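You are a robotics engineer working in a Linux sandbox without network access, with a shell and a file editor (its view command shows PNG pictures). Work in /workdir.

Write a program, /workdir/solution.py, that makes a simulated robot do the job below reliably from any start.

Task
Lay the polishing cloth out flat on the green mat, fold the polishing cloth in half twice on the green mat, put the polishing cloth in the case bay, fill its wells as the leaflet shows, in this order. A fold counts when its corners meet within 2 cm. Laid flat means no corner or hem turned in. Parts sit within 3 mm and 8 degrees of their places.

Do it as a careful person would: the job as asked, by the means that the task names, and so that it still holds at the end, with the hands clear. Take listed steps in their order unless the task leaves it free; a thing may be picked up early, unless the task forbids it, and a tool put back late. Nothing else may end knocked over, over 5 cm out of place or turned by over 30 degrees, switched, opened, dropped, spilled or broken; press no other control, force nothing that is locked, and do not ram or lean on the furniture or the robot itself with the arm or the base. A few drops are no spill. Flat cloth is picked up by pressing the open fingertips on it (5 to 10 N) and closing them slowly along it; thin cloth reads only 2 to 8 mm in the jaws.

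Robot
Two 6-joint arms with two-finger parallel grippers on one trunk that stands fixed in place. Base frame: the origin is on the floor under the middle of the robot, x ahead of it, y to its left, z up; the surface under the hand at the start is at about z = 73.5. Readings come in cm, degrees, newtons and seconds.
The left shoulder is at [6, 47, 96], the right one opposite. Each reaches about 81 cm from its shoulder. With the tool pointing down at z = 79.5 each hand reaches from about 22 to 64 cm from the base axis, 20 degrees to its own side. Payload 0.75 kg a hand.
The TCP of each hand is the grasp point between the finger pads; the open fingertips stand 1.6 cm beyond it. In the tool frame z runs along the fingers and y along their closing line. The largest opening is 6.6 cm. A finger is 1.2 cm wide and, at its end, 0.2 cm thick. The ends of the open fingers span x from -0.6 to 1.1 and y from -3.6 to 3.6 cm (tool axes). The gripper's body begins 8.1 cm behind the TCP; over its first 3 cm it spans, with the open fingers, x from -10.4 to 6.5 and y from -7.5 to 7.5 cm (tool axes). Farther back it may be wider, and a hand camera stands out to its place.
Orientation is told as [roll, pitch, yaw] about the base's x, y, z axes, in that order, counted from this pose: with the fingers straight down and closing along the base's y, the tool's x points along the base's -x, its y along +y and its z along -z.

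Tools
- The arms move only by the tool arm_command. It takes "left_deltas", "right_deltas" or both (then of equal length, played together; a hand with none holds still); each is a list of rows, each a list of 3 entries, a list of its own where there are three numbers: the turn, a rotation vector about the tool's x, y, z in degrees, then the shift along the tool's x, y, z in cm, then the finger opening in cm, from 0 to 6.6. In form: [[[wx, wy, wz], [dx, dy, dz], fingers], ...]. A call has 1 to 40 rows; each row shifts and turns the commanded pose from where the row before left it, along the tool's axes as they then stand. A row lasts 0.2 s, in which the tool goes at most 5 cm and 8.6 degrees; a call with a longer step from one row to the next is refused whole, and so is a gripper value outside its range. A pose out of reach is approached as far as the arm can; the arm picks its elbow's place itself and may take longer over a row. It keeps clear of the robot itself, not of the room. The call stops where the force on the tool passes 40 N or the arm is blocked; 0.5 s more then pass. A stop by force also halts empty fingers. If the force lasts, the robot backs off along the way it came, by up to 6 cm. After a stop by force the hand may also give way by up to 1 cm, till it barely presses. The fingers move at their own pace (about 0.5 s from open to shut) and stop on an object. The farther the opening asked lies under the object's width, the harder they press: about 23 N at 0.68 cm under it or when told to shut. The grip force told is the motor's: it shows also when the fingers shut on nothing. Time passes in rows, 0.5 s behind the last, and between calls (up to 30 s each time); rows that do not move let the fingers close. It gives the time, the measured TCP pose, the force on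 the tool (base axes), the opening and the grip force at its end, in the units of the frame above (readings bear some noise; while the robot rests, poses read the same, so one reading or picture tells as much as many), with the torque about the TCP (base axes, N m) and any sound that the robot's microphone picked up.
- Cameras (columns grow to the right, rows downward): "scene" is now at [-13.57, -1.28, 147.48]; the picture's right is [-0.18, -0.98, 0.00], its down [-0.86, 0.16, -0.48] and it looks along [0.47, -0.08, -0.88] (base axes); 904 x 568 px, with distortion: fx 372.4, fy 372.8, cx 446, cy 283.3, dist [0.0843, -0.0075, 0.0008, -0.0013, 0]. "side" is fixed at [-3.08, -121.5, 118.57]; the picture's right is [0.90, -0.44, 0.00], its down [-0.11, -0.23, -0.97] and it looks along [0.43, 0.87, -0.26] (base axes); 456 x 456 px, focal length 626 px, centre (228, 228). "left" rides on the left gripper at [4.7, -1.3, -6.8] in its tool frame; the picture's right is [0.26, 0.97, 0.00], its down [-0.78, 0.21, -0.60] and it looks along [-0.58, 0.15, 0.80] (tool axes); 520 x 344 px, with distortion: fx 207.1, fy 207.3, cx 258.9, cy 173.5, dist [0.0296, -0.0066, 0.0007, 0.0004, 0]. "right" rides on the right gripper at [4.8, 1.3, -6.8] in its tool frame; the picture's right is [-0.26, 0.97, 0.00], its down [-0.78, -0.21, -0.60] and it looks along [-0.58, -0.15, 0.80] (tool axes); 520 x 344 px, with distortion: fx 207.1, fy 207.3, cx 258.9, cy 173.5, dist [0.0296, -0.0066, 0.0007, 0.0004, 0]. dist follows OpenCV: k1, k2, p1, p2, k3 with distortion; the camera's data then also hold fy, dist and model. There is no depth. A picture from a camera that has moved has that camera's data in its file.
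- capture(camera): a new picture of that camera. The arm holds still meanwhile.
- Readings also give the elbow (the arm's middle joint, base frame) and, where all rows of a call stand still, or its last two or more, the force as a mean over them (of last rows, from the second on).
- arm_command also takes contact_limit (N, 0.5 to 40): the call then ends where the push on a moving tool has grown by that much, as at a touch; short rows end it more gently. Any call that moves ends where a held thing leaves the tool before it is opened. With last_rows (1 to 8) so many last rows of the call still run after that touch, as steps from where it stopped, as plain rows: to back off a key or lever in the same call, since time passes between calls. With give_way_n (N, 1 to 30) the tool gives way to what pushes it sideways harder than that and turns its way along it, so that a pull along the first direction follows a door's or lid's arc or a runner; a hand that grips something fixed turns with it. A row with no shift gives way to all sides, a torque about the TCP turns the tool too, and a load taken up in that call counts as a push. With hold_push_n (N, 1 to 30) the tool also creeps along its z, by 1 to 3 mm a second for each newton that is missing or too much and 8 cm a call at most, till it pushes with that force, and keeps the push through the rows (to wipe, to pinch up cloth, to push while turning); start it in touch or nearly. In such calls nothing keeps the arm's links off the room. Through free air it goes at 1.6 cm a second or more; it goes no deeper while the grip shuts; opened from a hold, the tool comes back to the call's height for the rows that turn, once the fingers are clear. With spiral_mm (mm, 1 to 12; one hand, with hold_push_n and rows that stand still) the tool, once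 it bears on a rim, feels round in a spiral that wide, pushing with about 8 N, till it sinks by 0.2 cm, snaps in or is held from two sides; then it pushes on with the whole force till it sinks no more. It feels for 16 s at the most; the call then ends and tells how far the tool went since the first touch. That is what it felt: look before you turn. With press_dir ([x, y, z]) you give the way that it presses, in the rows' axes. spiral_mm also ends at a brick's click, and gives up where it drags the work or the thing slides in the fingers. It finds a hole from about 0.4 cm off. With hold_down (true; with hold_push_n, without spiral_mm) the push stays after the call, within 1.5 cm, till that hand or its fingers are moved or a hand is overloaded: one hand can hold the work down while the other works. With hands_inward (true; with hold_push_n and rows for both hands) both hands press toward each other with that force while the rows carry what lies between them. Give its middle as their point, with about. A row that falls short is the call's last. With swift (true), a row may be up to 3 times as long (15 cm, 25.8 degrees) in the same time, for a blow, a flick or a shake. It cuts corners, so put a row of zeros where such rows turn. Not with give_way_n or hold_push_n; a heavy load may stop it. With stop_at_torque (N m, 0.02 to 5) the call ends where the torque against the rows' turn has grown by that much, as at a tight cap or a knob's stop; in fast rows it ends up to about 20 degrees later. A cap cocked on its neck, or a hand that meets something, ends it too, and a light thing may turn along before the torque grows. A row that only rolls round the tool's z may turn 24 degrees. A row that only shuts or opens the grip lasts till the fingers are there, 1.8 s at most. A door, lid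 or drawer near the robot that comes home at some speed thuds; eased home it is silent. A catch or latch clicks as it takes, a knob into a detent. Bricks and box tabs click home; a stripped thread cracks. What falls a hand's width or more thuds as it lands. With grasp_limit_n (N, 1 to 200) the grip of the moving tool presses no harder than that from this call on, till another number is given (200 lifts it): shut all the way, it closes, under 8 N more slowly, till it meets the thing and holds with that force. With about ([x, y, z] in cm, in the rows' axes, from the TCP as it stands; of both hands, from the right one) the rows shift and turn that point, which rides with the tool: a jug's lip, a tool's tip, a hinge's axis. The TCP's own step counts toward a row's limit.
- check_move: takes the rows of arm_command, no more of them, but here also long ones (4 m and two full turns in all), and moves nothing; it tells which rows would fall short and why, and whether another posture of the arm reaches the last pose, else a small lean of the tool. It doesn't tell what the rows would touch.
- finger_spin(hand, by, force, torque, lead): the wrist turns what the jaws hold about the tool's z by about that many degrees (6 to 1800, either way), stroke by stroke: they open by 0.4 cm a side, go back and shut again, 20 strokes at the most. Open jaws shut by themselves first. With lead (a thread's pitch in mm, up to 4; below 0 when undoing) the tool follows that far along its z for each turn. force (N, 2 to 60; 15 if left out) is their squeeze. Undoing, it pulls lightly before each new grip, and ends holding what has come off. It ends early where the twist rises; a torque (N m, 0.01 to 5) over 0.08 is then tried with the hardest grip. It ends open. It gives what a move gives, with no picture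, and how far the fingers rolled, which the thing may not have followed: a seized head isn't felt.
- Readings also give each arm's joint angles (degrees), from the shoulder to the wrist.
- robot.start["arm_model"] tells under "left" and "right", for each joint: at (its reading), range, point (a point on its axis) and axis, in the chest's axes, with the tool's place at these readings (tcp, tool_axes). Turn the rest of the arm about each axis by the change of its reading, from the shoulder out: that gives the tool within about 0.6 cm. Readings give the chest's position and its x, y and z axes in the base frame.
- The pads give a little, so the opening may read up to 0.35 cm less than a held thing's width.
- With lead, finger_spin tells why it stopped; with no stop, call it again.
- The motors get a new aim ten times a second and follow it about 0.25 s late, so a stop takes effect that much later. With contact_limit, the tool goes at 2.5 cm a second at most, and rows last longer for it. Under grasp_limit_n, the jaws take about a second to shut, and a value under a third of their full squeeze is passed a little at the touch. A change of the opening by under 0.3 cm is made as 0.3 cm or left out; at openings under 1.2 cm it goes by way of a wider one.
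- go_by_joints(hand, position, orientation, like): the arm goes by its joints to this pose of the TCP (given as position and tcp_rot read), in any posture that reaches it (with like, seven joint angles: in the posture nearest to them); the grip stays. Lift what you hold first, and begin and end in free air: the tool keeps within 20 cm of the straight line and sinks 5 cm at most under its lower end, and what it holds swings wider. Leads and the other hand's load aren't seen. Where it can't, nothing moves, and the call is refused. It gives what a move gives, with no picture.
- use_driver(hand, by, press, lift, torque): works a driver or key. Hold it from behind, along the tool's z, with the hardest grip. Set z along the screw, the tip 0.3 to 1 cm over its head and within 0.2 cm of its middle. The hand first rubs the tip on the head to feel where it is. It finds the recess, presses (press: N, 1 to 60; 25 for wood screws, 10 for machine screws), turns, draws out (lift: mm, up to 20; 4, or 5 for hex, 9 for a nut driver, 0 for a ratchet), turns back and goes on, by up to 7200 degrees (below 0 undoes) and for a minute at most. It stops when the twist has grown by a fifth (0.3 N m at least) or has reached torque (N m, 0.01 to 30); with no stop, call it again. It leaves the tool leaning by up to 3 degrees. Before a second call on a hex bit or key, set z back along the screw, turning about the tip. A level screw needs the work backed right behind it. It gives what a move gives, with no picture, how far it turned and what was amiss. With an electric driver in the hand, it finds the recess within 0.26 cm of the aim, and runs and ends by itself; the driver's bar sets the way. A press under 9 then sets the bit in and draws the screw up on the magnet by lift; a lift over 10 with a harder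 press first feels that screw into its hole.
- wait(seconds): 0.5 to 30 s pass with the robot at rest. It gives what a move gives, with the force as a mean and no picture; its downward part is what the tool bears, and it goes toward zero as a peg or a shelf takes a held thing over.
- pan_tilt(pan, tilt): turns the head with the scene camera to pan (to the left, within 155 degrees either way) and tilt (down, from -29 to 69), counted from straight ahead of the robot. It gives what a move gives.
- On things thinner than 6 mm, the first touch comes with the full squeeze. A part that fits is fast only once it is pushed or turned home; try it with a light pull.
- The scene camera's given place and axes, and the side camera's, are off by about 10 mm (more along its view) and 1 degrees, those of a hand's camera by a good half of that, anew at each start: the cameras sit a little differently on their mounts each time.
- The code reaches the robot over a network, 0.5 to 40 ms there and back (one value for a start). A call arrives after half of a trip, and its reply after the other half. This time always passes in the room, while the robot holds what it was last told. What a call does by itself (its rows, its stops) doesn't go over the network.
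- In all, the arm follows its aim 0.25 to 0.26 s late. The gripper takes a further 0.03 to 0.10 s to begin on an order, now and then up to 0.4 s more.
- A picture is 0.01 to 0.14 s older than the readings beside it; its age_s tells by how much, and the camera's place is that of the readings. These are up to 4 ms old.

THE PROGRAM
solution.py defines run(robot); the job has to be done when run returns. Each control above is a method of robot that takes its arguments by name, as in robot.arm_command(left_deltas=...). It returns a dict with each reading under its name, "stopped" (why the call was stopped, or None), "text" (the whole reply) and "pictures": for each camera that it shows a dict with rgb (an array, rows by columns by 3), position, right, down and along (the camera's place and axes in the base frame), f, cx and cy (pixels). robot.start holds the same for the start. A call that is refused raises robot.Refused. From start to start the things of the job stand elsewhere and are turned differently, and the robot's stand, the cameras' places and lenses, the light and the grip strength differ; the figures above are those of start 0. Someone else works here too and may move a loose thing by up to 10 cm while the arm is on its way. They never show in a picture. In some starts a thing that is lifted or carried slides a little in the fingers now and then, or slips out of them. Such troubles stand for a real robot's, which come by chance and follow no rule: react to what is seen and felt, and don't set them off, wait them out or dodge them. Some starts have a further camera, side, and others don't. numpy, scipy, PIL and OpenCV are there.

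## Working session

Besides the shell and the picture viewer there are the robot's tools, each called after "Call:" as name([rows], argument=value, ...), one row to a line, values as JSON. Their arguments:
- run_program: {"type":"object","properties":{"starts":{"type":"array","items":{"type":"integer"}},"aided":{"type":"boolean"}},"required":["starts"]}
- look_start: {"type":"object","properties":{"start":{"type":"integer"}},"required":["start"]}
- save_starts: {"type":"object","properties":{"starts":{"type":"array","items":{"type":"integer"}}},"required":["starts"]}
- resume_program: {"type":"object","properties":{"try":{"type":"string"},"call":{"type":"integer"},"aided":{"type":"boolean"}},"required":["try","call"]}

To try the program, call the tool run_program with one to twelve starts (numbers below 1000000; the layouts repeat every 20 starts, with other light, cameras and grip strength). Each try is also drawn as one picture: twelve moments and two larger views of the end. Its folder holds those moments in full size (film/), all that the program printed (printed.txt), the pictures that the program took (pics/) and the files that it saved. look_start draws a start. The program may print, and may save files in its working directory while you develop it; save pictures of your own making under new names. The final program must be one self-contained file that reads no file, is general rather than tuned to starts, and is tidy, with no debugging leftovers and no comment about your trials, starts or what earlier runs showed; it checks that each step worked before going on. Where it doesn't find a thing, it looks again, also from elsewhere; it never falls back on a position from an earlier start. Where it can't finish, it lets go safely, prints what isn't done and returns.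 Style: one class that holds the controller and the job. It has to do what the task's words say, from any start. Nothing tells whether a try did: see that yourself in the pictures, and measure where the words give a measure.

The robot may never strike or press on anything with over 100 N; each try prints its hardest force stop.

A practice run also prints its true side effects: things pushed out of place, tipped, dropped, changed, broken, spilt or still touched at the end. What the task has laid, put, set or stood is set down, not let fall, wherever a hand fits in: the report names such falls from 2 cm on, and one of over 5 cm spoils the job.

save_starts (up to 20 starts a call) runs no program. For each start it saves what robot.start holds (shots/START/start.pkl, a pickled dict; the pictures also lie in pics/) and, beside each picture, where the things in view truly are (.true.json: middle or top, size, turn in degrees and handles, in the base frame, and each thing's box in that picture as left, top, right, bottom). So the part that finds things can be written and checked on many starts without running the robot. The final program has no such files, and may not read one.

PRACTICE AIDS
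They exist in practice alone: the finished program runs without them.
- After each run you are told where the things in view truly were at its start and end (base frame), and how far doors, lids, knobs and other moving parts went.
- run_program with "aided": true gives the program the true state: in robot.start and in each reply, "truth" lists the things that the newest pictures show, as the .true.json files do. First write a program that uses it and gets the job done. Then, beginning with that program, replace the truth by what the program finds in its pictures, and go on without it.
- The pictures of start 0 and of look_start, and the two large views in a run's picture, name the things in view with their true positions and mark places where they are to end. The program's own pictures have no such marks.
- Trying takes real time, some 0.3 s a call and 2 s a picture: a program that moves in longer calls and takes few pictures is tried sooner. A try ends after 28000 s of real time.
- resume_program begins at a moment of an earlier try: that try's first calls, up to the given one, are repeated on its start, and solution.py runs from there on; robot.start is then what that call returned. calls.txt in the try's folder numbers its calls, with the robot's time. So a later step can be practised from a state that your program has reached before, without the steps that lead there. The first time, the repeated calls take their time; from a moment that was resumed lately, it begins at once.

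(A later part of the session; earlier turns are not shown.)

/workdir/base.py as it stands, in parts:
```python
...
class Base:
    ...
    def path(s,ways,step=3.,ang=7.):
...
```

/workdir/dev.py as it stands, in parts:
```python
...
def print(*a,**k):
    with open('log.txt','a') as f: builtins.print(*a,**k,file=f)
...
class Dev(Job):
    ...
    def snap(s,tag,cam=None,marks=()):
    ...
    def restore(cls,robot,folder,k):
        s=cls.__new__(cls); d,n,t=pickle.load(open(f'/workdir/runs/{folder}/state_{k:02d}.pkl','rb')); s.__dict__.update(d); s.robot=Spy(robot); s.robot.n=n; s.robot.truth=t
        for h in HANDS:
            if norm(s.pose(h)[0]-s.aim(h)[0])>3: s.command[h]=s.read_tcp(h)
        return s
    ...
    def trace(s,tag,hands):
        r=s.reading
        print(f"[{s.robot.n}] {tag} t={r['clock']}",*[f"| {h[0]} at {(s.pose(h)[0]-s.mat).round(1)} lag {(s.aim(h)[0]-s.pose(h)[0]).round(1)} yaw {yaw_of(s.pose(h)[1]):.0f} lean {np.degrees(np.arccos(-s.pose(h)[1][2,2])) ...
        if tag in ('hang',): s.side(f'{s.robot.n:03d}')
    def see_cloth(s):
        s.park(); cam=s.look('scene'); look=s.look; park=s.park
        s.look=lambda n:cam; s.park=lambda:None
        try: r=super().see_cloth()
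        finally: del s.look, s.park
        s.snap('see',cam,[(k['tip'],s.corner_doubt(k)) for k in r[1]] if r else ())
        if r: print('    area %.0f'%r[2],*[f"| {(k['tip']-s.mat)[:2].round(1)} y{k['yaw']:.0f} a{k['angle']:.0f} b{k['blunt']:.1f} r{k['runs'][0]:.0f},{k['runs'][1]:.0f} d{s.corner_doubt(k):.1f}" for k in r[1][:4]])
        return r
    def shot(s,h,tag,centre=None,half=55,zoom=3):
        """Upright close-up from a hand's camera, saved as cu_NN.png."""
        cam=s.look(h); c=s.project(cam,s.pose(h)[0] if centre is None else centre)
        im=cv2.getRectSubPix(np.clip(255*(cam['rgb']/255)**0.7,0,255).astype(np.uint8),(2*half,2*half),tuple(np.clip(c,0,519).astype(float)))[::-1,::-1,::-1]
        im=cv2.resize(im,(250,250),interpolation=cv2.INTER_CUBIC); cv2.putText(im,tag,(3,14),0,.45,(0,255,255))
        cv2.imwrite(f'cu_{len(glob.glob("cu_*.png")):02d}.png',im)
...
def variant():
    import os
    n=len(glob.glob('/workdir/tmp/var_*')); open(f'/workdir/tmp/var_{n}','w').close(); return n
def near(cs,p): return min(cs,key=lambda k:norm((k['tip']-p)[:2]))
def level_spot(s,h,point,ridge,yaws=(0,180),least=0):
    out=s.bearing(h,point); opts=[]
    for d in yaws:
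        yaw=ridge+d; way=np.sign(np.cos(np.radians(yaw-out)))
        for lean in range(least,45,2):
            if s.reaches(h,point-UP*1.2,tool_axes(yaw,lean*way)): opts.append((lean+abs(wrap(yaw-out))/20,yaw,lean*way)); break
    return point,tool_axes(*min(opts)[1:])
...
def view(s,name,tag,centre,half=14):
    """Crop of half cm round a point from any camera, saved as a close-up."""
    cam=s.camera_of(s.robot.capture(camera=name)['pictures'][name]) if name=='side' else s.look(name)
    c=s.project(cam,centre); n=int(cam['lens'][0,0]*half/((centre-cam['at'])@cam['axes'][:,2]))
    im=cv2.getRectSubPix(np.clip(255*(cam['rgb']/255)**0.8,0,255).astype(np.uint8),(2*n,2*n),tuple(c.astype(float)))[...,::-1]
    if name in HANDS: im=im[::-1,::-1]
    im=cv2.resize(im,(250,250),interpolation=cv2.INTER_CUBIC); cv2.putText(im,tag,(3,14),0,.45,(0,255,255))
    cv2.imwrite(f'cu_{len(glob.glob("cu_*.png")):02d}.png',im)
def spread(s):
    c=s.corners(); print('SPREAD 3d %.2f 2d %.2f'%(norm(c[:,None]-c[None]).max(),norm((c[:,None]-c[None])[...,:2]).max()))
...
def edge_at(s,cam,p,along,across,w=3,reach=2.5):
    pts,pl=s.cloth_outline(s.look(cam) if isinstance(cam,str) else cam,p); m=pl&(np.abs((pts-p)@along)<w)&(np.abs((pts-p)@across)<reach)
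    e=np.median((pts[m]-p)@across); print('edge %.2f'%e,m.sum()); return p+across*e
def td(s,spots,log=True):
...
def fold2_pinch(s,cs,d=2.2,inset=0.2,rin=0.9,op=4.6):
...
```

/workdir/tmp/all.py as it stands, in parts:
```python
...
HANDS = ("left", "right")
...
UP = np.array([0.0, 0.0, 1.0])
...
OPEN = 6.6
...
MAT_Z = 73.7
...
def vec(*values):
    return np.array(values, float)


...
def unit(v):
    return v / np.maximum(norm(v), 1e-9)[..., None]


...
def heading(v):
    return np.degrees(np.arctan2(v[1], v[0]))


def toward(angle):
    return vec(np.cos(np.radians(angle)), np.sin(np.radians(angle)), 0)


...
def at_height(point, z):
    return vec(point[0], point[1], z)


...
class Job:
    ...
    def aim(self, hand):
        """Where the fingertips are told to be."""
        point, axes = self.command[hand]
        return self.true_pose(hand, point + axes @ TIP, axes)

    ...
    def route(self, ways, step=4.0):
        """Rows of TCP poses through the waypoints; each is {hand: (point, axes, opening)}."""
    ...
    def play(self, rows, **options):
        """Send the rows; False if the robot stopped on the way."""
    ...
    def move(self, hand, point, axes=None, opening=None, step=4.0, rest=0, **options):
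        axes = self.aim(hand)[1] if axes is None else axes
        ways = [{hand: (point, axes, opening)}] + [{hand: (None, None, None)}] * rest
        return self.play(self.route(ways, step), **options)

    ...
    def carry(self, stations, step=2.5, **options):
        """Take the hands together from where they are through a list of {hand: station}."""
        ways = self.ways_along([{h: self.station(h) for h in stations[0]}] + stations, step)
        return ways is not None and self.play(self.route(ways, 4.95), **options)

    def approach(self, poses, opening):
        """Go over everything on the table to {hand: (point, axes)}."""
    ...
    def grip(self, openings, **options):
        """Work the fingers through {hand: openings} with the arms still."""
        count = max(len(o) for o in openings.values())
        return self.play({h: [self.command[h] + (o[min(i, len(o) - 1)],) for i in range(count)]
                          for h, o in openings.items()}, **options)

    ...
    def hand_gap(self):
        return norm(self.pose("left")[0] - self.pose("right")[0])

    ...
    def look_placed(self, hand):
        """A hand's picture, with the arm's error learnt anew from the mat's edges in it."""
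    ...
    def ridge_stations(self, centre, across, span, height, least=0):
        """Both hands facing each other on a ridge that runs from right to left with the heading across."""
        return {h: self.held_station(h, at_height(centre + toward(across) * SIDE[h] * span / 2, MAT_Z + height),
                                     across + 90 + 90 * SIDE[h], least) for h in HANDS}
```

View /workdir/tmp/m.png

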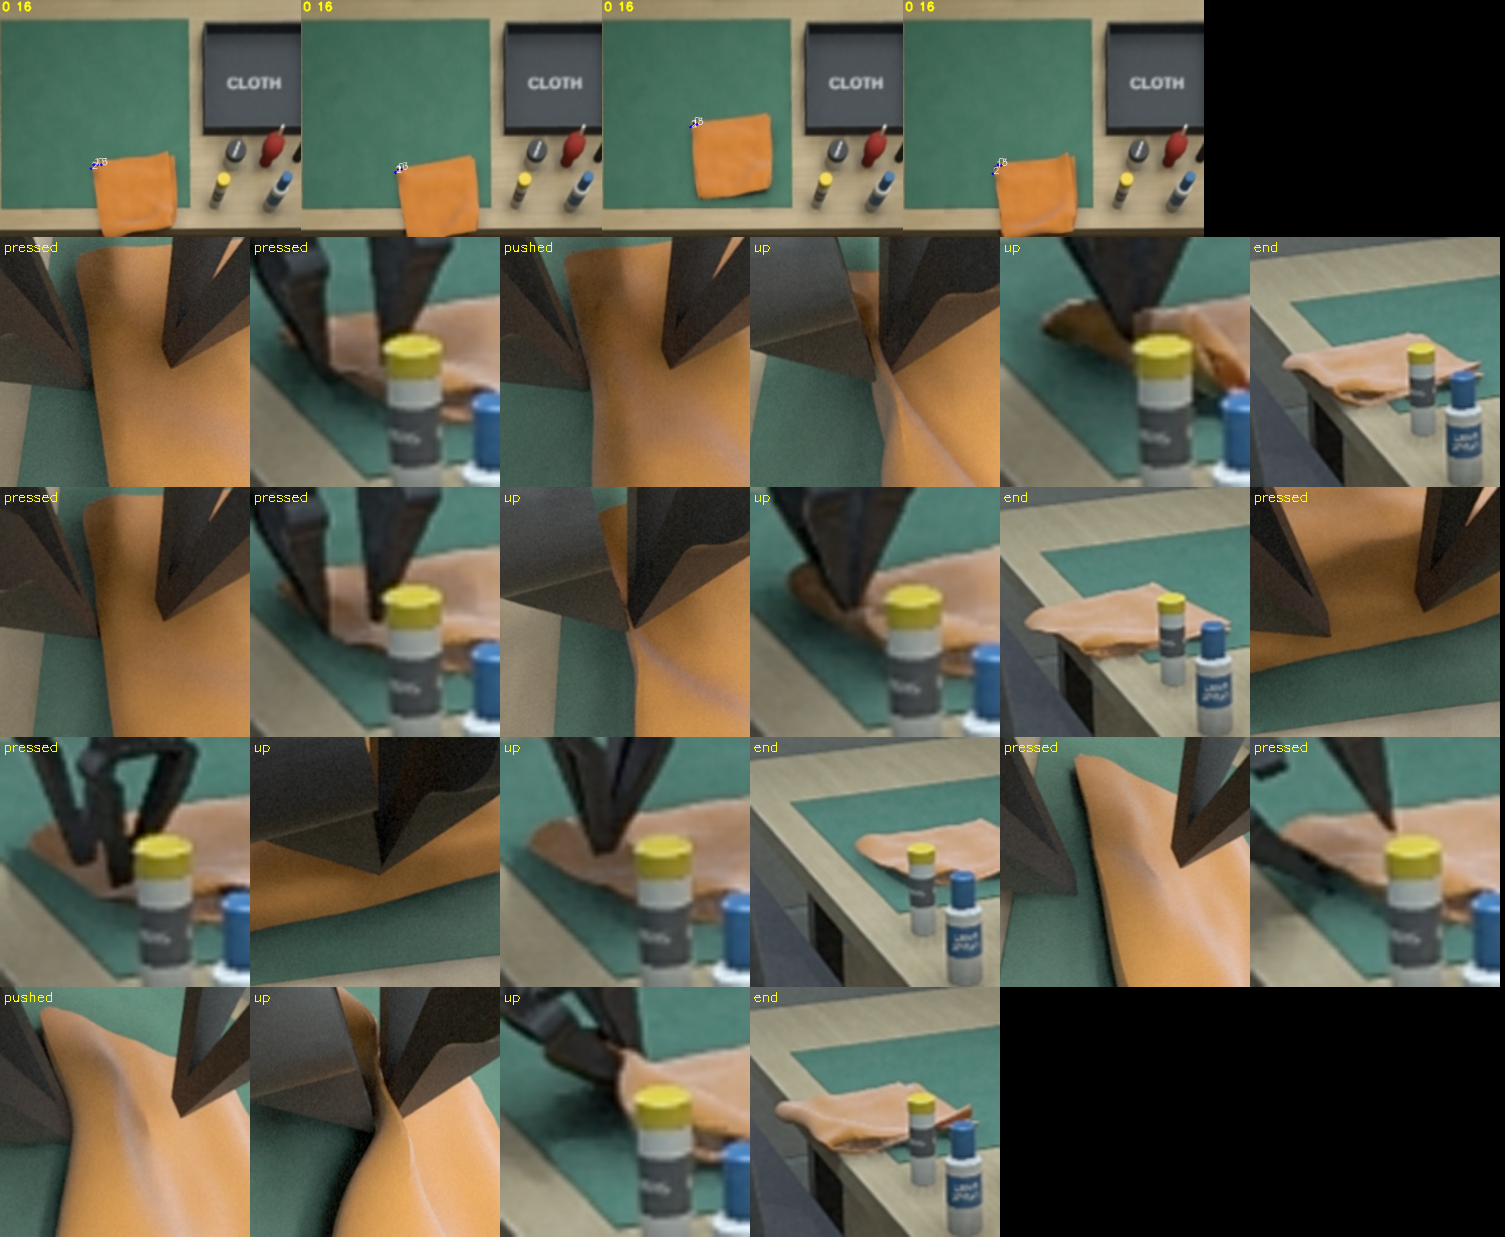

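```bash
cd /workdir; ls runs | head -20 | tr '\n' ' '; echo; cat runs/013_start0/solution.py; for r in runs/01[0-4]_*; do echo == $r; grep -E "SNAP|area" $r/log.txt 2>/dev/null| cut -c1-260; done; echo; cut -c1-220 runs/054_start0/log.txt
```

```text
002_start0 003_start0 004_start0 005_start1 005_start16 005_start19 005_start2 005_start5 005_start7 006_start16 006_start29 007_start0 007_start1 007_start2 007_start7 008_start0 008_start1 008_start7 009_start0 010_start0 
import sys; sys.path.insert(0,'/workdir')
from dev import *
from dev import print
def near(cs,p): return min(cs,key=lambda k:norm((k['tip']-p)[:2]))
def run(robot):
    s=Dev(robot); s.setup()
    o,cs,A=s.see_cloth()
    goal=vec(np.clip(s.mat[0]-13,34,39),np.clip(s.mat[1]-13,-5,2),MAT_Z)
    if not s.drag_corner('left',near(cs,s.corners()[2]),goal): return
    o,cs,A=s.see_cloth(); c=s.corners()
    if not s.take_corners({'right':near(cs,c[2]),'left':near(cs,c[3])}): return
    y=max(s.mat[1]-2.5,0)
    if not s.hang(y,27.5,-1): return
    s.lay(s.mat[0]-20,s.mat[0]+11,y,27.5,-1)
    o,cs,A=s.see_cloth(); c=s.corners()
    if not s.take_corners({'right':near(cs,c[1]),'left':near(cs,c[0])}): return
    y=np.clip(3,s.mat[1]-1.5,s.mat[1]+1.5)
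    if not s.hang(y,28,1): return
    s.lay(s.mat[0]+15,s.mat[0]-15,y,28,1)
    s.see_cloth()
== runs/010_start0
[341] SNAP 4 end t=423.7 [[10.0, 9.1, 0.2], [6.3, -15.1, 0.1], [-14.0, -14.0, 1.1], [-7.5, 6.8, 0.2]] top 76.4 open 0.66
== runs/011_start0
[16] SNAP 0 start t=22.1 [[4.9, 39.3, -1.7], [-2.5, 33.7, -0.1], [-8.5, 24.1, -0.1], [11.6, 29.6, -0.1]] top 78.7 open 0.27
[37] SNAP 1 dragged t=47.4 [[12.5, 7.9, 0.1], [0.4, 22.4, -0.1], [-12.4, 18.5, 0.1], [-9.8, -8.2, 0.1]] top 78.4 open 0.56
== runs/011_start6
[14] SNAP 0 start t=19.8 [[8.1, 33.4, 0.4], [0.3, 30.4, -0.1], [-7.8, 18.5, 0.1], [14.5, 27.7, -0.1]] top 78.9 open 0.31
[34] SNAP 1 dragged t=45.5 [[12.5, 11.1, 0.1], [1.2, 21.2, -0.1], [-10.6, 18.3, 0.1], [-6.1, -8.7, 0.1]] top 78.2 open 0.52
== runs/011_start8
[14] SNAP 0 start t=19.5 [[2.3, 33.5, 0.3], [-5.7, 30.5, -0.1], [-14.0, 19.9, -0.1], [9.7, 26.6, -0.1]] top 79.5 open 0.31
[33] SNAP 1 dragged t=47.2 [[6.6, 16.4, 0.1], [-1.3, 26.0, 0.6], [-14.7, 20.2, -0.1], [-6.2, -5.7, 0.1]] top 77.2 open 0.63
== runs/012_start0
[331] SNAP 2 end t=296.4 [[10.6, 5.5, 0.1], [1.1, 22.6, -0.1], [-13.3, 24.8, 0.2], [-16.9, 7.1, 0.1]] top 78.6 open 0.48
== runs/013_start0
[17] SNAP 0 see t=27.6 [[4.9, 39.3, -1.7], [-2.5, 33.7, -0.1], [-8.5, 24.1, -0.1], [11.6, 29.6, -0.1]] top 78.7 open 0.27
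    area 231 | [-8.6 24. ] y11 a85 b0.2 r6,10 d0.2 | [11.2 29.6] y-170 a107 b0.2 r4,7 d1.4 | [-1.7 41.5] y-60 a105 b0.4 r6,5 d1.5 | [-4.1 21.3] y86 a127 b0.2 r4,6 d2.3
[35] SNAP 1 see t=52.5 [[-5.5, 22.9, 0.5], [-10.0, 17.8, 0.1], [-15.2, -10.5, 0.5], [5.2, 10.5, 0.1]] top 77.0 open 0.43
    area 360 | [ 5.5 10.6] y-176 a97 b0.4 r22,22 d0.5 | [-11.4  23.7] y-58 a99 b0.5 r8,6 d1.1 | [-6.6 23.1] y-129 a112 b0.1 r6,1 d2.6 | [-14.3 -10.2] y68 a32 b1.2 r11,32 d4.5
[58] SNAP 2 see t=88.6 [[-16.8, 12.8, 0.1], [-16.5, -16.8, 0.3], [11.0, -16.6, 1.2], [12.4, 9.9, 0.8]] top 76.6 open 0.89
    area 794 | [-16.7  12.8] y-51 a90 b0.3 r21,32 d0.1 | [-16.3 -17.1] y46 a92 b0.3 r31,32 d0.3 | [13.6 10.3] y-144 a80 b0.5 r32,7 d0.8 | [ 12.2 -16.4] y125 a49 b0.3 r18,4 d2.1
[81] SNAP 3 see t=123.3 [[-14.5, 13.1, 0.8], [-15.0, -15.6, 0.9], [11.1, -15.5, 0.1], [13.5, 12.5, 0.1]] top 75.8 open 0.92
    area 822 | [14.4 13.1] y-136 a87 b0.4 r31,32 d0.3 | [-13.8  12.7] y-47 a94 b0.1 r30,31 d0.3 | [-14.2 -15.9] y45 a95 b0.3 r31,29 d0.3 | [ 14.5 -16.1] y145 a106 b0.6 r6,5 d1.9
== runs/013_start2
[15] SNAP 0 see t=25.3 [[-6.5, 40.6, -9.0], [-4.0, 34.5, -0.1], [-3.7, 20.7, -0.1], [6.9, 35.0, 0.1]] top 78.7 open 0.24
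    area 200 | [-3.7 20.9] y38 a90 b0.1 r6,11 d0.2 | [-0.1 42.8] y-85 a102 b0.6 r8,6 d1.4 | [-4.4 38.8] y-24 a128 b0.0 r9,7 d1.7 | [ 0.7 20.4] y111 a128 b0.1 r1,6 d3.2
[33] SNAP 1 see t=50.2 [[-12.0, 26.3, 0.5], [-9.6, 15.4, 0.1], [-11.6, -13.3, 0.1], [9.2, 6.9, 0.6]] top 76.4 open 0.53
    area 440 | [9.8 6.9] y178 a90 b0.3 r29,32 d0.2 | [-11.7  26.1] y-73 a54 b1.2 r4,8 d4.3 | [-10.9 -12.7] y66 a36 b1.3 r32,14 d4.5
[56] SNAP 2 see t=85.7 [[-18.9, 11.0, 0.1], [-17.0, -18.5, 0.3], [10.7, -17.8, 1.3], [10.6, 10.8, 0.3]] top 75.8 open 0.93
    area 811 | [-18.7  10.9] y-46 a89 b0.3 r30,32 d0.1 | [-16.9 -18.5] y49 a90 b0.5 r32,32 d0.5 | [11.1 10.8] y-140 a79 b0.4 r32,9 d0.7 | [ 12.3 -17.9] y129 a30 b0.7 r5,4 d4.3
[79] SNAP 3 see t=120.0 [[-15.2, 11.4, 0.7], [-14.8, -16.8, 0.1], [10.1, -18.6, 0.1], [14.1, 10.4, 0.2]] top 75.3 open 0.92
    area 806 | [-14.8  11.1] y-44 a92 b0.1 r31,30 d0.2 | [-14.7 -16.7] y38 a83 b0.3 r30,10 d0.2 | [14.6 10.4] y-138 a83 b0.5 r32,32 d0.6 | [ 12.1 -18.8] y121 a110 b0.3 r6,29 d1.0
== runs/013_start7
[15] SNAP 0 see t=26.6 [[-2.1, 32.4, 1.0], [-9.2, 28.7, -0.1], [-14.7, 18.6, 0.1], [4.6, 25.6, -0.1]] top 78.9 open 0.25
    area 205 | [ 4.4 25.4] y-165 a91 b0.3 r6,8 d0.5 | [-14.3  19.2] y7 a97 b0.2 r5,9 d0.7 | [-7.4 36.2] y-74 a83 b0.4 r8,5 d0.9 | [-9.8 16.1] y86 a133 b0.1 r14,6 d1.9
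[33] SNAP 1 see t=53.5 [[-5.2, 28.7, 1.6], [-11.0, 26.1, -0.1], [-15.8, -1.4, 0.4], [1.0, 21.4, -0.1]] top 79.0 open 0.33
    area 265 | [ 0.7 21.2] y-141 a97 b0.2 r9,7 d0.5 | [-11.2  31.4] y-63 a79 b0.8 r32,8 d1.5 | [-3.6 28.8] y-166 a56 b0.7 r8,4 d2.9 | [-15.   -0.8] y67 a34 b1.3 r28,32 d4.7
[56] SNAP 2 see t=89.6 [[-14.9, 19.4, -0.1], [-15.1, -8.8, 1.1], [12.1, -10.3, 1.4], [11.8, 17.6, 0.1]] top 76.5 open 0.83
    area 733 | [-15.   19.3] y-66 a67 b0.5 r19,6 d1.3 | [-15.8  -9.1] y40 a109 b0.6 r5,24 d1.7 | [12.5 17. ] y-133 a64 b0.8 r9,14 d2.2
[79] SNAP 3 see t=127.4 [[-16.1, 15.8, 0.6], [-14.1, -10.7, 0.6], [8.6, -13.2, 0.1], [10.0, 16.3, 0.1]] top 76.5 open 0.83
    area 755 | [12.1 16.4] y-136 a92 b0.4 r24,30 d0.4 | [-15.2 -11.3] y29 a116 b0.2 r5,31 d1.4 | [ 10.4 -13.1] y108 a85 b0.7 r5,4 d2.0 | [-15.6  15.6] y-43 a52 b0.3 r5,4 d2.3
== runs/014_start0
[83] SNAP 4 see t=124.3 [[-14.5, 13.1, 0.8], [-15.0, -15.6, 0.9], [11.1, -15.5, 0.1], [13.5, 12.5, 0.1]] top 75.8 open 0.92
    area 822 | [14.4 13.1] y-137 a86 b0.4 r31,32 d0.2 | [-13.8  12.7] y-47 a94 b0.1 r29,31 d0.3 | [-14.2 -15.9] y45 a95 b0.2 r30,30 d0.3 | [ 14.5 -16.3] y142 a104 b0.6 r6,6 d1.9
[106] SNAP 5 see t=153.4 [[-15.6, 12.6, 0.8], [-15.7, -15.3, 0.7], [13.7, -16.2, 0.5], [12.5, 13.6, 0.2]] top 75.5 open 0.94
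    area 819 | [ 14.2 -16.1] y136 a89 b0.2 r32,31 d0.0 | [-15.  -15.7] y45 a89 b0.3 r32,32 d0.1 | [12.9 13.8] y-133 a87 b0.4 r31,32 d0.4 | [-14.7  13.3] y-51 a60 b0.5 r6,4 d2.2
[129] SNAP 6 see t=182.5 [[-14.6, 12.6, 0.1], [-13.5, -14.4, 0.1], [15.1, -15.7, 0.6], [13.5, 14.0, 0.2]] top 75.5 open 0.96
    area 840 | [ 15.6 -15.8] y138 a86 b0.2 r32,31 d0.1 | [13.8 14.1] y-133 a92 b0.3 r30,32 d0.2 | [-13.7  12.8] y-47 a79 b0.1 r1,8 d1.9 | [-13.2 -14.7] y32 a130 b0.0 r4,23 d2.1
[152] SNAP 7 see t=219.6 [[-15.9, 10.7, 0.1], [-15.2, -15.0, 0.1], [10.4, -15.9, 0.1], [11.5, 11.9, 0.1]] top 76.6 open 0.86
    area 760 | [11.7 12.1] y-134 a92 b0.3 r28,30 d0.3 | [-15.2  10.8] y-47 a104 b0.2 r20,28 d0.6 | [-15.8 -16.5] y59 a77 b0.6 r6,14 d1.3 | [ 14.1 -14.6] y149 a80 b0.6 r7,4 d1.8
[175] SNAP 8 see t=252.3 [[-16.9, 10.6, 0.1], [-14.0, -14.2, 0.1], [12.7, -15.6, 0.6], [11.2, 13.5, 0.1]] top 76.6 open 0.87
    area 768 | [-16.3  11. ] y-35 a85 b0.1 r6,30 d0.1 | [11.4 13.8] y-129 a91 b0.5 r30,31 d0.5 | [-14.  -15.6] y63 a91 b0.4 r6,7 d0.7 | [ 13.1 -15.9] y119 a76 b0.5 r9,7 d1.0
[198] SNAP 9 see t=281.6 [[-16.8, 10.3, 0.2], [-14.2, -15.6, 0.1], [13.5, -15.3, 0.6], [11.7, 14.0, 0.1]] top 76.5 open 0.88
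    area 772 | [-13.5 -16.3] y64 a90 b0.3 r11,8 d0.1 | [ 13.6 -15.3] y121 a94 b0.2 r6,15 d0.2 | [11.9 14.2] y-129 a91 b0.4 r30,31 d0.3 | [-16.3  10.7] y-32 a78 b0.3 r8,31 d0.4
[221] SNAP 10 see t=310.6 [[-15.7, 11.4, 0.1], [-15.3, -16.2, 0.7], [11.3, -16.3, 0.4], [10.7, 12.4, 0.1]] top 76.6 open 0.83
    area 736 | [-14.6 -16.4] y52 a89 b0.2 r25,15 d0.0 | [10.9 12.7] y-131 a91 b0.4 r30,30 d0.4 | [ 11.4 -16.4] y103 a87 b0.4 r5,6 d0.9 | [-15.   11.8] y-43 a65 b0.1 r1,7 d2.5

[149] SNAP 9 see t=203.5 [[-3.9, 12.1, 0.2], [-3.8, -17.4, 0.1], [-3.7, -17.8, 0.9], [-4.1, 11.7, 1.0]] top 74.7 open 0.52
    area 452 | [ -3.2 -17.9] y135 a91 b0.0 r32,16 d0.1 | [-18.3 -18. ] y44 a87 b0.4 r17,32 d0.4 | [-3.1 12.3] y-135 a83 b0.6 r17,32 d0.9 | [-18.7  11.9] y-43 a87 b0.7 r32,17 d0.9
true hem [-3.87 -2.85  0.55] head [-3.16 -2.8   0.1 ] [-18.51  -3.07   0.1 ]
edge -0.36 30
edge 0.17 30
hand [-3.52 -2.81  0.1 ] [-18.34  -3.07   0.1 ]
[161] slide0 t=215.5 | l at [-5.1 -2.9  0.4] lag [-0.4  0.  -1. ] yaw 1 lean 10 F [-7.6, 9.6, 9.5] op 4.58 gf 0.2
[165] slide1 t=219.3 | l at [-6.4 -2.6  0.4] lag [-1.9 -0.4 -1. ] yaw 1 lean 12 F [12.3, -8.7, 5.8] op 4.56 gf 0.1
[166] slide2 t=221.6 | l at [-6.9 -2.2  2.4] lag [ 0.5 -0.5  1.5] yaw 1 lean 9 F [-0.8, -0.4, -5.0] op 4.58 gf 0.0
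edge -0.30 30
edge -0.37 30
[176] pressed t=229.2 | l at [-3.8 -2.7  0.3] lag [-0.4 -0.  -1. ] yaw 1 lean 10 F [-10.5, 11.7, 11.2] op 4.56 gf 0.0 | r at [-17.7  -3.    0.5] lag [-0.3  0.1 -0.5] yaw 1 lean 24 F [-7.0, -14.9, 10.0] op 4.53 gf 0.0
[180] up t=236.5 | l at [-4.5 -2.5  1.5] lag [ 0.6 -0.3  1.7] yaw 1 lean 9 F [-0.7, 0.3, -5.4] op 0.29 gf 2.9 | r at [-17.6  -3.4   2. ] lag [-0.2  0.3  1.3] yaw 1 lean 25 F [4.9, 15.1, -6.3] op 0.22 gf 6.9
[183] SNAP 10 both t=236.5 [[-4.0, 10.2, 0.7], [-3.6, -15.4, 0.1], [-3.7, -15.7, 0.6], [-5.0, 10.2, 1.2]] top 77.3 open 0.44
[184] lifted t=239.2 | l at [-4.1 -2.7 16.4] lag [ 0.3 -0.1  0.7] yaw 1 lean 10 F [-10.0, 9.1, -3.7] op 0.29 gf 3.4 | r at [-17.5  -3.5  15.5] lag [-0.3  0.4  1.8] yaw 1 lean 24 F [0.3, -1.0, -6.3] op 0.22 gf 6.8
True
gap 13.14142434432162 span 13.701675888617421
[190] SNAP 11 hung t=245.7 [[-3.5, -0.7, 2.4], [-2.3, -0.3, 3.2], [-1.7, -0.3, 3.2], [-3.9, -1.7, 2.7]] top 91.2 open 0.09
True
[192] laid t=248.8 | l at [-14.7   0.3   1.2] lag [-0.3 -0.   0.1] yaw 89 lean 21 F [4.8, -6.4, -2.4] op 0.27 gf 2.6 | r at [-14.3 -13.    1.8] lag [-0.7 -0.3 -0.5] yaw 91 lean 22 F [1.9, 3.7, 2.1] op 0.22 gf 6.7
[194] SNAP 12 laid t=248.8 [[-2.0, 0.6, 0.3], [-2.5, 1.1, 0.3], [-2.1, 1.2, 0.8], [-2.2, -0.1, 0.1]] top 76.9 open 0.24
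[198] SNAP 13 see t=262.1 [[-2.0, 0.7, 0.4], [-2.6, 1.0, 0.3], [-2.3, 1.2, 0.7], [-2.2, -0.1, 0.1]] top 75.9 open 0.26
    area 225 | [-1.5  1.1] y-131 a92 b0.3 r16,16 d0.3 | [  0.1 -14.3] y141 a83 b0.6 r18,15 d0.9 | [-14.4 -14.4] y48 a102 b0.5 r14,15 d0.9 | [-16.7   0.1] y-37 a85 b0.7 r16,16 d1.0
SPREAD 3d 1.44 2d 1.30
```

```bash
cd /workdir; for r in runs/01[6-9]_* runs/0[2-4]?_* runs/05[0-4]_*; do echo "$(basename $r) $(grep -oE "restore\(robot,'[0-9]+|take_corners|take\(|plough|slide\(|fold2_lay|fold1|pinch\(|pair\(" $r/solution.py | sort -u | tr '\n' ' ') :: $(grep SNAP $r/log.txt | tail -1 | sed 's/.*t=[0-9.]* //' | cut -c1-110)"; done
```

```text
016_start0 restore(robot,'015  :: [[-16.9, 13.1, 1.1], [-16.0, -15.3, 0.3], [13.7, -15.1, 0.5], [11.4, 14.6, 0.5]] top 75.2 open 0.96
017_start0 restore(robot,'015  :: [[-1.3, 16.6, 1.5], [0.4, -12.4, 0.9], [2.4, -13.9, 0.5], [-1.1, 15.6, 0.2]] top 76.1 open 0.45
018_start0 restore(robot,'015  :: [[3.6, 15.6, 1.1], [3.9, -13.0, 2.1], [2.4, -13.9, 0.3], [-1.1, 15.6, 0.2]] top 75.8 open 0.53
019_start0 restore(robot,'015  :: [[0.8, 17.3, 1.5], [6.7, -10.1, 1.8], [2.4, -13.9, 0.5], [-1.1, 15.6, 0.3]] top 75.5 open 0.53
020_start0 restore(robot,'015 take_corners  :: [[-11.5, 14.6, 0.2], [-15.0, -13.2, 0.3], [-16.0, -14.2, 0.2], [-10.6, 14.6, 0.1]] top 75.6 open 0.5
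021_start0 restore(robot,'015 take_corners  :: [[8.2, 15.5, 1.1], [8.7, -12.1, 2.2], [2.4, -13.9, 0.5], [-1.1, 15.6, 0.3]] top 75.9 open 0.6
022_start0 restore(robot,'020  :: [[16.9, 12.1, 1.1], [12.5, -15.3, 2.0], [-7.8, -14.1, 0.4], [-3.6, 14.9, 0.1]] top 75.7 open 0.72
023_start0 pinch( restore(robot,'015  :: [[3.1, 13.8, 0.4], [4.1, -15.4, 0.1], [4.2, -15.9, 0.8], [2.8, 13.3, 1.1]] top 74.8 open 0.51
024_start0 pinch( restore(robot,'023  :: [[-0.4, 9.6, 0.7], [-9.8, -3.3, 0.1], [-2.2, -2.3, 0.1], [-0.5, 4.8, 0.6]] top 76.9 open 0.33
025_start0 restore(robot,'023  :: 
026_start0 pinch( restore(robot,'023  :: [[-8.6, 6.3, 0.3], [-8.5, -4.0, 0.1], [2.1, 1.5, 0.2], [0.9, 1.6, 0.9]] top 78.0 open 0.3
027_start0 plough restore(robot,'023  :: [[3.1, 13.9, 0.1], [4.2, -15.4, 0.1], [6.8, -14.8, 0.5], [5.3, 13.7, 0.4]] top 75.2 open 0.52
028_start0 restore(robot,'023 take_corners  :: [[2.3, 14.8, 0.9], [4.6, -14.3, 0.2], [5.7, -13.6, 0.6], [2.6, 14.8, 1.7]] top 77.1 open 0.46
029_start0 restore(robot,'023 take_corners  :: [[5.9, 12.3, 0.6], [4.6, -13.3, 0.3], [5.2, -12.9, 0.6], [5.6, 12.3, 1.0]] top 78.3 open 0.34
030_start0 pinch( restore(robot,'023  :: [[-1.3, 11.6, 1.0], [1.0, -14.6, 0.1], [0.4, -15.4, 0.7], [-1.2, 10.8, 1.2]] top 79.2 open 0.34
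031_start0 pinch( restore(robot,'023  :: [[-4.4, 1.9, 0.8], [-12.5, -3.1, 0.1], [-2.0, -9.5, 0.1], [0.4, -2.1, 0.4]] top 78.4 open 0.24
032_start0 pair( pinch( restore(robot,'015  :: [[9.2, 9.8, 0.2], [-4.5, -16.4, 0.2], [-5.7, -16.1, 0.7], [8.9, 9.6, 1.0]] top 76.7 open 0.49
033_start0 pair( pinch( restore(robot,'015  :: [[9.7, 10.3, 0.2], [-4.8, -15.4, 0.2], [-5.0, -15.9, 0.9], [9.3, 10.0, 1.0]] top 74.7 open 0.52
034_start0 pair( restore(robot,'033 take(  :: [[-15.8, -7.1, 0.5], [-14.8, -4.3, 0.7], [-11.1, -1.9, 1.4], [-14.9, 5.2, 0.1]] top 78.1 open 0.31
035_start0 restore(robot,'033  :: [[9.7, 10.2, 0.3], [-4.8, -15.4, 0.3], [0.7, -13.5, 0.6], [8.8, 4.6, 0.5]] top 81.2 open 0.5
036_start0 restore(robot,'033  :: [[7.3, 9.6, 0.6], [-7.1, -15.9, 0.4], [-2.1, -15.0, 0.6], [5.5, 1.7, 0.1]] top 81.6 open 0.49
037_start0 pinch( restore(robot,'023  :: [[-2.5, 9.6, 0.6], [1.4, -12.0, 0.3], [1.1, -12.1, 0.7], [-3.6, 8.8, 1.0]] top 78.0 open 0.43
038_start0 pinch( restore(robot,'023  :: [[3.8, 10.6, 1.4], [-3.6, -12.8, 0.3], [4.6, 1.4, 0.1], [6.2, -0.3, 0.7]] top 77.9 open 0.28
039_start0 pinch( restore(robot,'023  :: [[-1.9, -3.8, 0.7], [-0.6, -3.8, 0.1], [1.2, -6.4, 0.4], [-1.5, -5.6, 1.2]] top 77.1 open 0.27
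040_start0 pinch( restore(robot,'023  :: [[-15.4, 2.4, 0.1], [-11.6, 0.4, 0.1], [-14.8, -1.1, 0.1], [-10.3, 3.5, 0.1]] top 78.2 open 0.2
041_start0 pinch( restore(robot,'023  :: [[-11.0, 1.9, 0.1], [-11.6, 1.0, 0.1], [-15.0, 1.5, 0.2], [-9.0, 5.1, 1.3]] top 77.9 open 0.24
042_start0 pinch( restore(robot,'023 slide(  :: [[5.7, 22.9, 0.2], [-2.6, -5.4, 0.3], [2.8, -2.4, 0.6], [4.9, 21.4, 3.5]] top 81.0 open 0.49
043_start0 pinch( restore(robot,'023 slide(  :: [[17.2, 12.8, 0.1], [16.3, 8.9, 0.1], [17.2, 5.4, 0.1], [17.1, 13.2, 0.5]] top 78.0 open 0.21
044_start0 pinch( restore(robot,'023 slide(  :: [[17.2, 10.4, 0.1], [16.1, 8.9, 0.1], [17.8, 5.0, 0.1], [16.7, 10.6, 0.1]] top 77.0 open 0.22
045_start0 restore(robot,'023 slide(  :: [[3.0, 13.8, 0.6], [3.9, -15.3, 0.5], [10.7, 1.5, 0.1], [10.0, 3.9, 0.1]] top 78.1 open 0.35
046_start0 restore(robot,'023 slide(  :: [[3.4, 3.5, 0.4], [5.0, 1.8, 0.4], [5.8, 0.4, 0.1], [2.7, 3.4, 1.1]] top 76.3 open 0.28
047_start0 restore(robot,'015  :: [[11.9, -8.2, 0.1], [-17.1, -5.8, 0.1], [-18.8, -8.0, 0.1], [10.0, -9.0, 0.1]] top 77.2 open 0.34
048_start0 restore(robot,'015  :: [[-1.6, 13.2, 0.7], [-1.7, -16.0, 2.6], [-0.2, -15.2, 2.4], [-1.4, 14.2, 4.0]] top 90.9 open 0.08
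049_start0 restore(robot,'015  :: [[-0.6, 13.4, 0.7], [0.3, -15.6, 2.0], [0.8, -14.9, 1.9], [-0.7, 14.3, 4.0]] top 90.5 open 0.11
050_start0 fold1 restore(robot,'015  :: [[-3.9, 12.1, 0.2], [-3.8, -17.4, 0.1], [-3.7, -17.8, 0.9], [-4.1, 11.7, 1.0]] top 74.7 open 0.52
051_start0 fold2_lay pinch( restore(robot,'050  :: [[-3.9, 12.1, 0.2], [-3.8, -17.4, 0.1], [-3.7, -17.8, 0.9], [-4.1, 11.7, 1.0]] top 74.7 open 0.52
052_start0 fold2_lay pinch( restore(robot,'050  :: [[-4.0, 2.0, 0.3], [-4.2, 1.7, 0.5], [-6.3, 2.8, 0.5], [-2.8, -2.8, 0.1]] top 76.7 open 0.25
053_start0 fold2_lay pinch( restore(robot,'050  :: [[-2.8, 2.1, 0.4], [-2.2, 0.6, 0.4], [-1.9, 0.7, 0.9], [-2.3, -0.9, 0.1]] top 76.0 open 0.26
054_start0 fold2_lay pinch( restore(robot,'050  :: [[-2.0, 0.7, 0.4], [-2.6, 1.0, 0.3], [-2.3, 1.2, 0.7], [-2.2, -0.1, 0.1]] top 75.9 open 0.26
```

```bash
cd /workdir; rm -f tmp/var_*; cat >> dev.py <<'E'
def fold2_across(s,cs,op=2.6,gap=0.6,inset=0.1,rl=24):
    o=np.mean([k['tip'] for k in cs[:4]],0); T=lambda x,y:near(cs,o+vec(x,y,0))['tip']
    hem=(T(7,15)+T(7,-15))/2; fold=(T(-7,15)+T(-7,-15))/2; ax=unit(hem-fold); psi=heading(ax); along=np.cross(UP,ax)
    S=lambda p:s.level_spot('left',p,psi,4); Rr=lambda p:s.level_spot('right',p,psi+90,rl)
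    s.approach({'right':(fold+UP*12-ax*3,Rr(fold)[1]),'left':(hem+UP*12,S(hem)[1])},OPEN)
    cam={h:s.look_placed(h) for h in HANDS}
    hem=edge_at(s,cam['left'],hem,along,ax); fold=edge_at(s,cam['right'],fold,along,ax); print('hand',hem-s.mat,fold-s.mat)
    s.play(s.route([{'right':(fold+UP*4.5,Rr(fold)[1],op),'left':(hem+UP*4.5,S(hem)[1],4.6)},{'left':(None,None,None)}],3))
    fold=edge_at(s,'right',fold,along,ax); rp=Rr(fold+ax*(op/2-gap))
    s.move('left',hem+UP*2.5,step=1)
    td(s,{'right':rp},False); s.trace('pressed',HANDS); s.shot('right','pressed',half=90); s.shot('left','before',half=90); edge_at(s,'left',hem,along,ax)
    s.grip({'right':[0,0]}); s.shot('left','drawn',half=90); s.snap('drawn')
    lp=S(edge_at(s,'left',hem,along,ax)-ax*inset)
    td(s,{'left':lp},False); s.trace('pressed',HANDS); s.shot('left','pressed',half=90)
    sp={'left':lp,'right':rp}
    s.grip({k:[0,0] for k in HANDS}); s.play(s.route([{k:(p+UP*3,R,0) for k,(p,R) in sp.items()}],0.8)); s.trace('up',HANDS); s.shot('left','up',half=90); s.shot('right','up',half=90); s.snap('both')
    s.grip_turn={'left':180,'right':90}
def fold2_lay2(s,ridge=30,Q=None,lean=25):
    g=s.hand_gap()-0.2; n=toward(ridge-90)
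    def H(c,z,f): 
        st=s.ridge_stations(c,ridge,g,z,lean); st['left']=st['left'][:2]+(0,); return st
    Q=vec(s.mat[0]-3,np.clip(2,s.mat[1]-14,s.mat[1]+1),0) if Q is None else Q
    s.play(s.route([{k:(s.aim(k)[0]+UP*14,s.aim(k)[1],None) for k in HANDS}],1.5)); s.trace('lifted',HANDS)
    print(s.carry([H(Q-n*13,17,1)],1.5))
    s.snap('hung'); view(s,'side','hung',at_height(Q-n*13,MAT_Z+9),12)
    print(s.carry([H(Q-n*19,15.5,1),H(Q-n*11,8,1),H(Q-n*5,3.5,1),H(Q,1.3,1)],3))
    s.trace('laid',HANDS); view(s,'side','laid',at_height(Q-n*5,MAT_Z+2),12); s.snap('laid')
    s.grip({h:[1,2,2] for h in HANDS})
    s.play(s.route([{k:(s.aim(k)[0]+UP*7,s.aim(k)[1],None) for k in HANDS}],2))
    r=s.see_cloth(); spread(s); view(s,'side','end',at_height(Q-n*5,MAT_Z+2),12); return r
E
cat > solution.py <<'E'
import sys; sys.path.insert(0,'/workdir')
from dev import *
from dev import print
def run(robot):
    s=Dev.restore(robot,'050_start0',8); v=variant()
    o,cs,A=s.see_cloth()
    if v<2: fold2_across(s,cs,(2.6,3.4)[v])
    else: fold2_pinch(s,cs,1.4,0.05)
    fold2_lay2(s)
E
```

```text
(no output)
```

Call:
resume_program(try="050_start0", call=147, aided=true)

```text
start 0: the program ran to its end; ended at 250 s after 49 calls; force stops 0; side effects: none; picture: runs/061_start0/film.png
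truly, at the start (base frame, cm): polishing cloth middle [51.6, 38.3, 74.9], its own corners [[55.9, 45.3, 72.0], [48.5, 39.7, 73.6], [42.5, 30.1, 73.6], [62.6, 35.6, 73.6]], 27% lying open; green mat top [51.0, 6.0, 73.7], turned -90.0 degrees; case bay top [56.5, -25.0, 73.9], turned -90.0 degrees; lens spray middle [32.7, -27.9, 77.9], turned 76.0 degrees; dust blower middle [41.3, -27.2, 77.9], turned -83.0 degrees; swab tube middle [33.1, -17.2, 77.3], turned -169.0 degrees; dusting brush middle [42.0, -33.4, 77.1], turned -109.0 degrees; grease pot middle [41.3, -20.6, 75.3], turned 159.0 degrees; colour filter middle [36.6, -38.0, 75.1], turned -121.0 degrees; colour filter middle [49.2, -49.6, 75.1], turned 172.0 degrees; optics care case middle [56.5, -30.0, 74.7], turned -90.0 degrees; narrow copper plate middle [37.0, -49.5, 74.9], turned -90.0 degrees; wide copper plate middle [37.0, -54.5, 74.9], turned -90.0 degrees; plate rest middle [37.0, -58.5, 74.1], turned 0.0 degrees; wide copper plate middle [37.0, -61.3, 74.9], turned -90.0 degrees; lower cell frame middle [47.0, -60.0, 74.1], turned -90.0 degrees
truly, at the end (base frame, cm): polishing cloth middle [38.1, 4.4, 75.2], its own corners [[34.6, 12.7, 73.8], [33.9, 2.7, 73.8], [35.1, 1.6, 73.8], [37.3, 10.7, 73.8]], 21% lying open; green mat top [51.0, 6.0, 73.7], turned -90.0 degrees; case bay top [56.5, -25.0, 73.9], turned -90.0 degrees; lens spray middle [32.7, -27.9, 77.9], turned 76.0 degrees; dust blower middle [41.3, -27.2, 77.9], turned -83.0 degrees; swab tube middle [33.1, -17.2, 77.3], turned -169.0 degrees; dusting brush middle [42.0, -33.4, 77.1], turned -109.0 degrees; grease pot middle [41.3, -20.6, 75.3], turned 159.0 degrees; colour filter middle [36.6, -38.0, 75.1], turned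 -121.0 degrees; colour filter middle [49.2, -49.6, 75.1], turned 172.0 degrees; narrow copper plate middle [37.0, -49.5, 74.9], turned -90.0 degrees; wide copper plate middle [37.0, -54.5, 74.9], turned -90.0 degrees; plate rest middle [37.0, -58.5, 74.1], turned 0.0 degrees; wide copper plate middle [37.0, -61.3, 74.9], turned -90.0 degrees; narrow copper plate middle [37.0, -66.7, 74.9], turned -90.0 degrees; lower cell frame middle [47.0, -60.0, 74.1], turned -90.0 degrees
```

Call:
resume_program(try="050_start0", call=147, aided=true)

```text
start 0: the program ran to its end; ended at 247 s after 49 calls; force stops 0; side effects: none; picture: runs/062_start0/film.png
truly, at the start (base frame, cm): polishing cloth middle [51.6, 38.3, 74.9], its own corners [[55.9, 45.3, 72.0], [48.5, 39.7, 73.6], [42.5, 30.1, 73.6], [62.6, 35.6, 73.6]], 27% lying open; green mat top [51.0, 6.0, 73.7], turned -90.0 degrees; case bay top [56.5, -25.0, 73.9], turned -90.0 degrees; lens spray middle [32.7, -27.9, 77.9], turned 76.0 degrees; dust blower middle [41.3, -27.2, 77.9], turned -83.0 degrees; swab tube middle [33.1, -17.2, 77.3], turned -169.0 degrees; dusting brush middle [42.0, -33.4, 77.1], turned -109.0 degrees; grease pot middle [41.3, -20.6, 75.3], turned 159.0 degrees; colour filter middle [36.6, -38.0, 75.1], turned -121.0 degrees; colour filter middle [49.2, -49.6, 75.1], turned 172.0 degrees; optics care case middle [56.5, -30.0, 74.7], turned -90.0 degrees; narrow copper plate middle [37.0, -49.5, 74.9], turned -90.0 degrees; wide copper plate middle [37.0, -54.5, 74.9], turned -90.0 degrees; plate rest middle [37.0, -58.5, 74.1], turned 0.0 degrees; wide copper plate middle [37.0, -61.3, 74.9], turned -90.0 degrees; lower cell frame middle [47.0,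 -60.0, 74.1], turned -90.0 degrees
truly, at the end (base frame, cm): polishing cloth middle [44.5, 4.3, 74.6], its own corners [[47.6, 16.3, 74.0], [44.3, 11.4, 73.8], [41.8, 10.2, 73.8], [47.8, 15.1, 74.7]], 28% lying open; green mat top [51.0, 6.0, 73.7], turned -90.0 degrees; case bay top [56.5, -25.0, 73.9], turned -90.0 degrees; lens spray middle [32.7, -27.9, 77.9], turned 76.0 degrees; dust blower middle [41.3, -27.2, 77.9], turned -83.0 degrees; swab tube middle [33.1, -17.2, 77.3], turned -169.0 degrees; dusting brush middle [42.0, -33.4, 77.1], turned -109.0 degrees; grease pot middle [41.3, -20.6, 75.3], turned 159.0 degrees; colour filter middle [36.6, -38.0, 75.1], turned -121.0 degrees; colour filter middle [49.2, -49.6, 75.1], turned 172.0 degrees; narrow copper plate middle [37.0, -49.5, 74.9], turned -90.0 degrees; wide copper plate middle [37.0, -54.5, 74.9], turned -90.0 degrees; plate rest middle [37.0, -58.5, 74.1], turned 0.0 degrees; wide copper plate middle [37.0, -61.3, 74.9], turned -90.0 degrees; narrow copper plate middle [37.0, -66.7, 74.9], turned -90.0 degrees; lower cell frame middle [47.0, -60.0, 74.1], turned -90.0 degrees
```

Call:
resume_program(try="050_start0", call=147, aided=true)

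```text
start 0: the program ran to its end; ended at 259 s after 50 calls; force stops 0; side effects: none; picture: runs/063_start0/film.png
truly, at the start (base frame, cm): polishing cloth middle [51.6, 38.3, 74.9], its own corners [[55.9, 45.3, 72.0], [48.5, 39.7, 73.6], [42.5, 30.1, 73.6], [62.6, 35.6, 73.6]], 27% lying open; green mat top [51.0, 6.0, 73.7], turned -90.0 degrees; case bay top [56.5, -25.0, 73.9], turned -90.0 degrees; lens spray middle [32.7, -27.9, 77.9], turned 76.0 degrees; dust blower middle [41.3, -27.2, 77.9], turned -83.0 degrees; swab tube middle [33.1, -17.2, 77.3], turned -169.0 degrees; dusting brush middle [42.0, -33.4, 77.1], turned -109.0 degrees; grease pot middle [41.3, -20.6, 75.3], turned 159.0 degrees; colour filter middle [36.6, -38.0, 75.1], turned -121.0 degrees; colour filter middle [49.2, -49.6, 75.1], turned 172.0 degrees; optics care case middle [56.5, -30.0, 74.7], turned -90.0 degrees; narrow copper plate middle [37.0, -49.5, 74.9], turned -90.0 degrees; wide copper plate middle [37.0, -54.5, 74.9], turned -90.0 degrees; plate rest middle [37.0, -58.5, 74.1], turned 0.0 degrees; wide copper plate middle [37.0, -61.3, 74.9], turned -90.0 degrees; lower cell frame middle [47.0, -60.0, 74.1], turned -90.0 degrees
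truly, at the end (base frame, cm): polishing cloth middle [47.3, 10.4, 75.0], its own corners [[53.7, 17.0, 73.8], [54.8, 16.2, 73.8], [52.3, 15.8, 73.8], [53.1, 17.2, 74.3]], 24% lying open; green mat top [51.0, 6.0, 73.7], turned -90.0 degrees; case bay top [56.5, -25.0, 73.9], turned -90.0 degrees; lens spray middle [32.7, -27.9, 77.9], turned 76.0 degrees; dust blower middle [41.3, -27.2, 77.9], turned -83.0 degrees; swab tube middle [33.1, -17.2, 77.3], turned -169.0 degrees; dusting brush middle [42.0, -33.4, 77.1], turned -109.0 degrees; grease pot middle [41.3, -20.6, 75.3], turned 159.0 degrees; colour filter middle [36.6, -38.0, 75.1], turned -121.0 degrees; colour filter middle [49.2, -49.6, 75.1], turned 172.0 degrees; narrow copper plate middle [37.0, -49.5, 74.9], turned -90.0 degrees; wide copper plate middle [37.0, -54.5, 74.9], turned -90.0 degrees; plate rest middle [37.0, -58.5, 74.1], turned 0.0 degrees; wide copper plate middle [37.0, -61.3, 74.9], turned -90.0 degrees; narrow copper plate middle [37.0, -66.7, 74.9], turned -90.0 degrees; lower cell frame middle [47.0, -60.0, 74.1], turned -90.0 degrees
```

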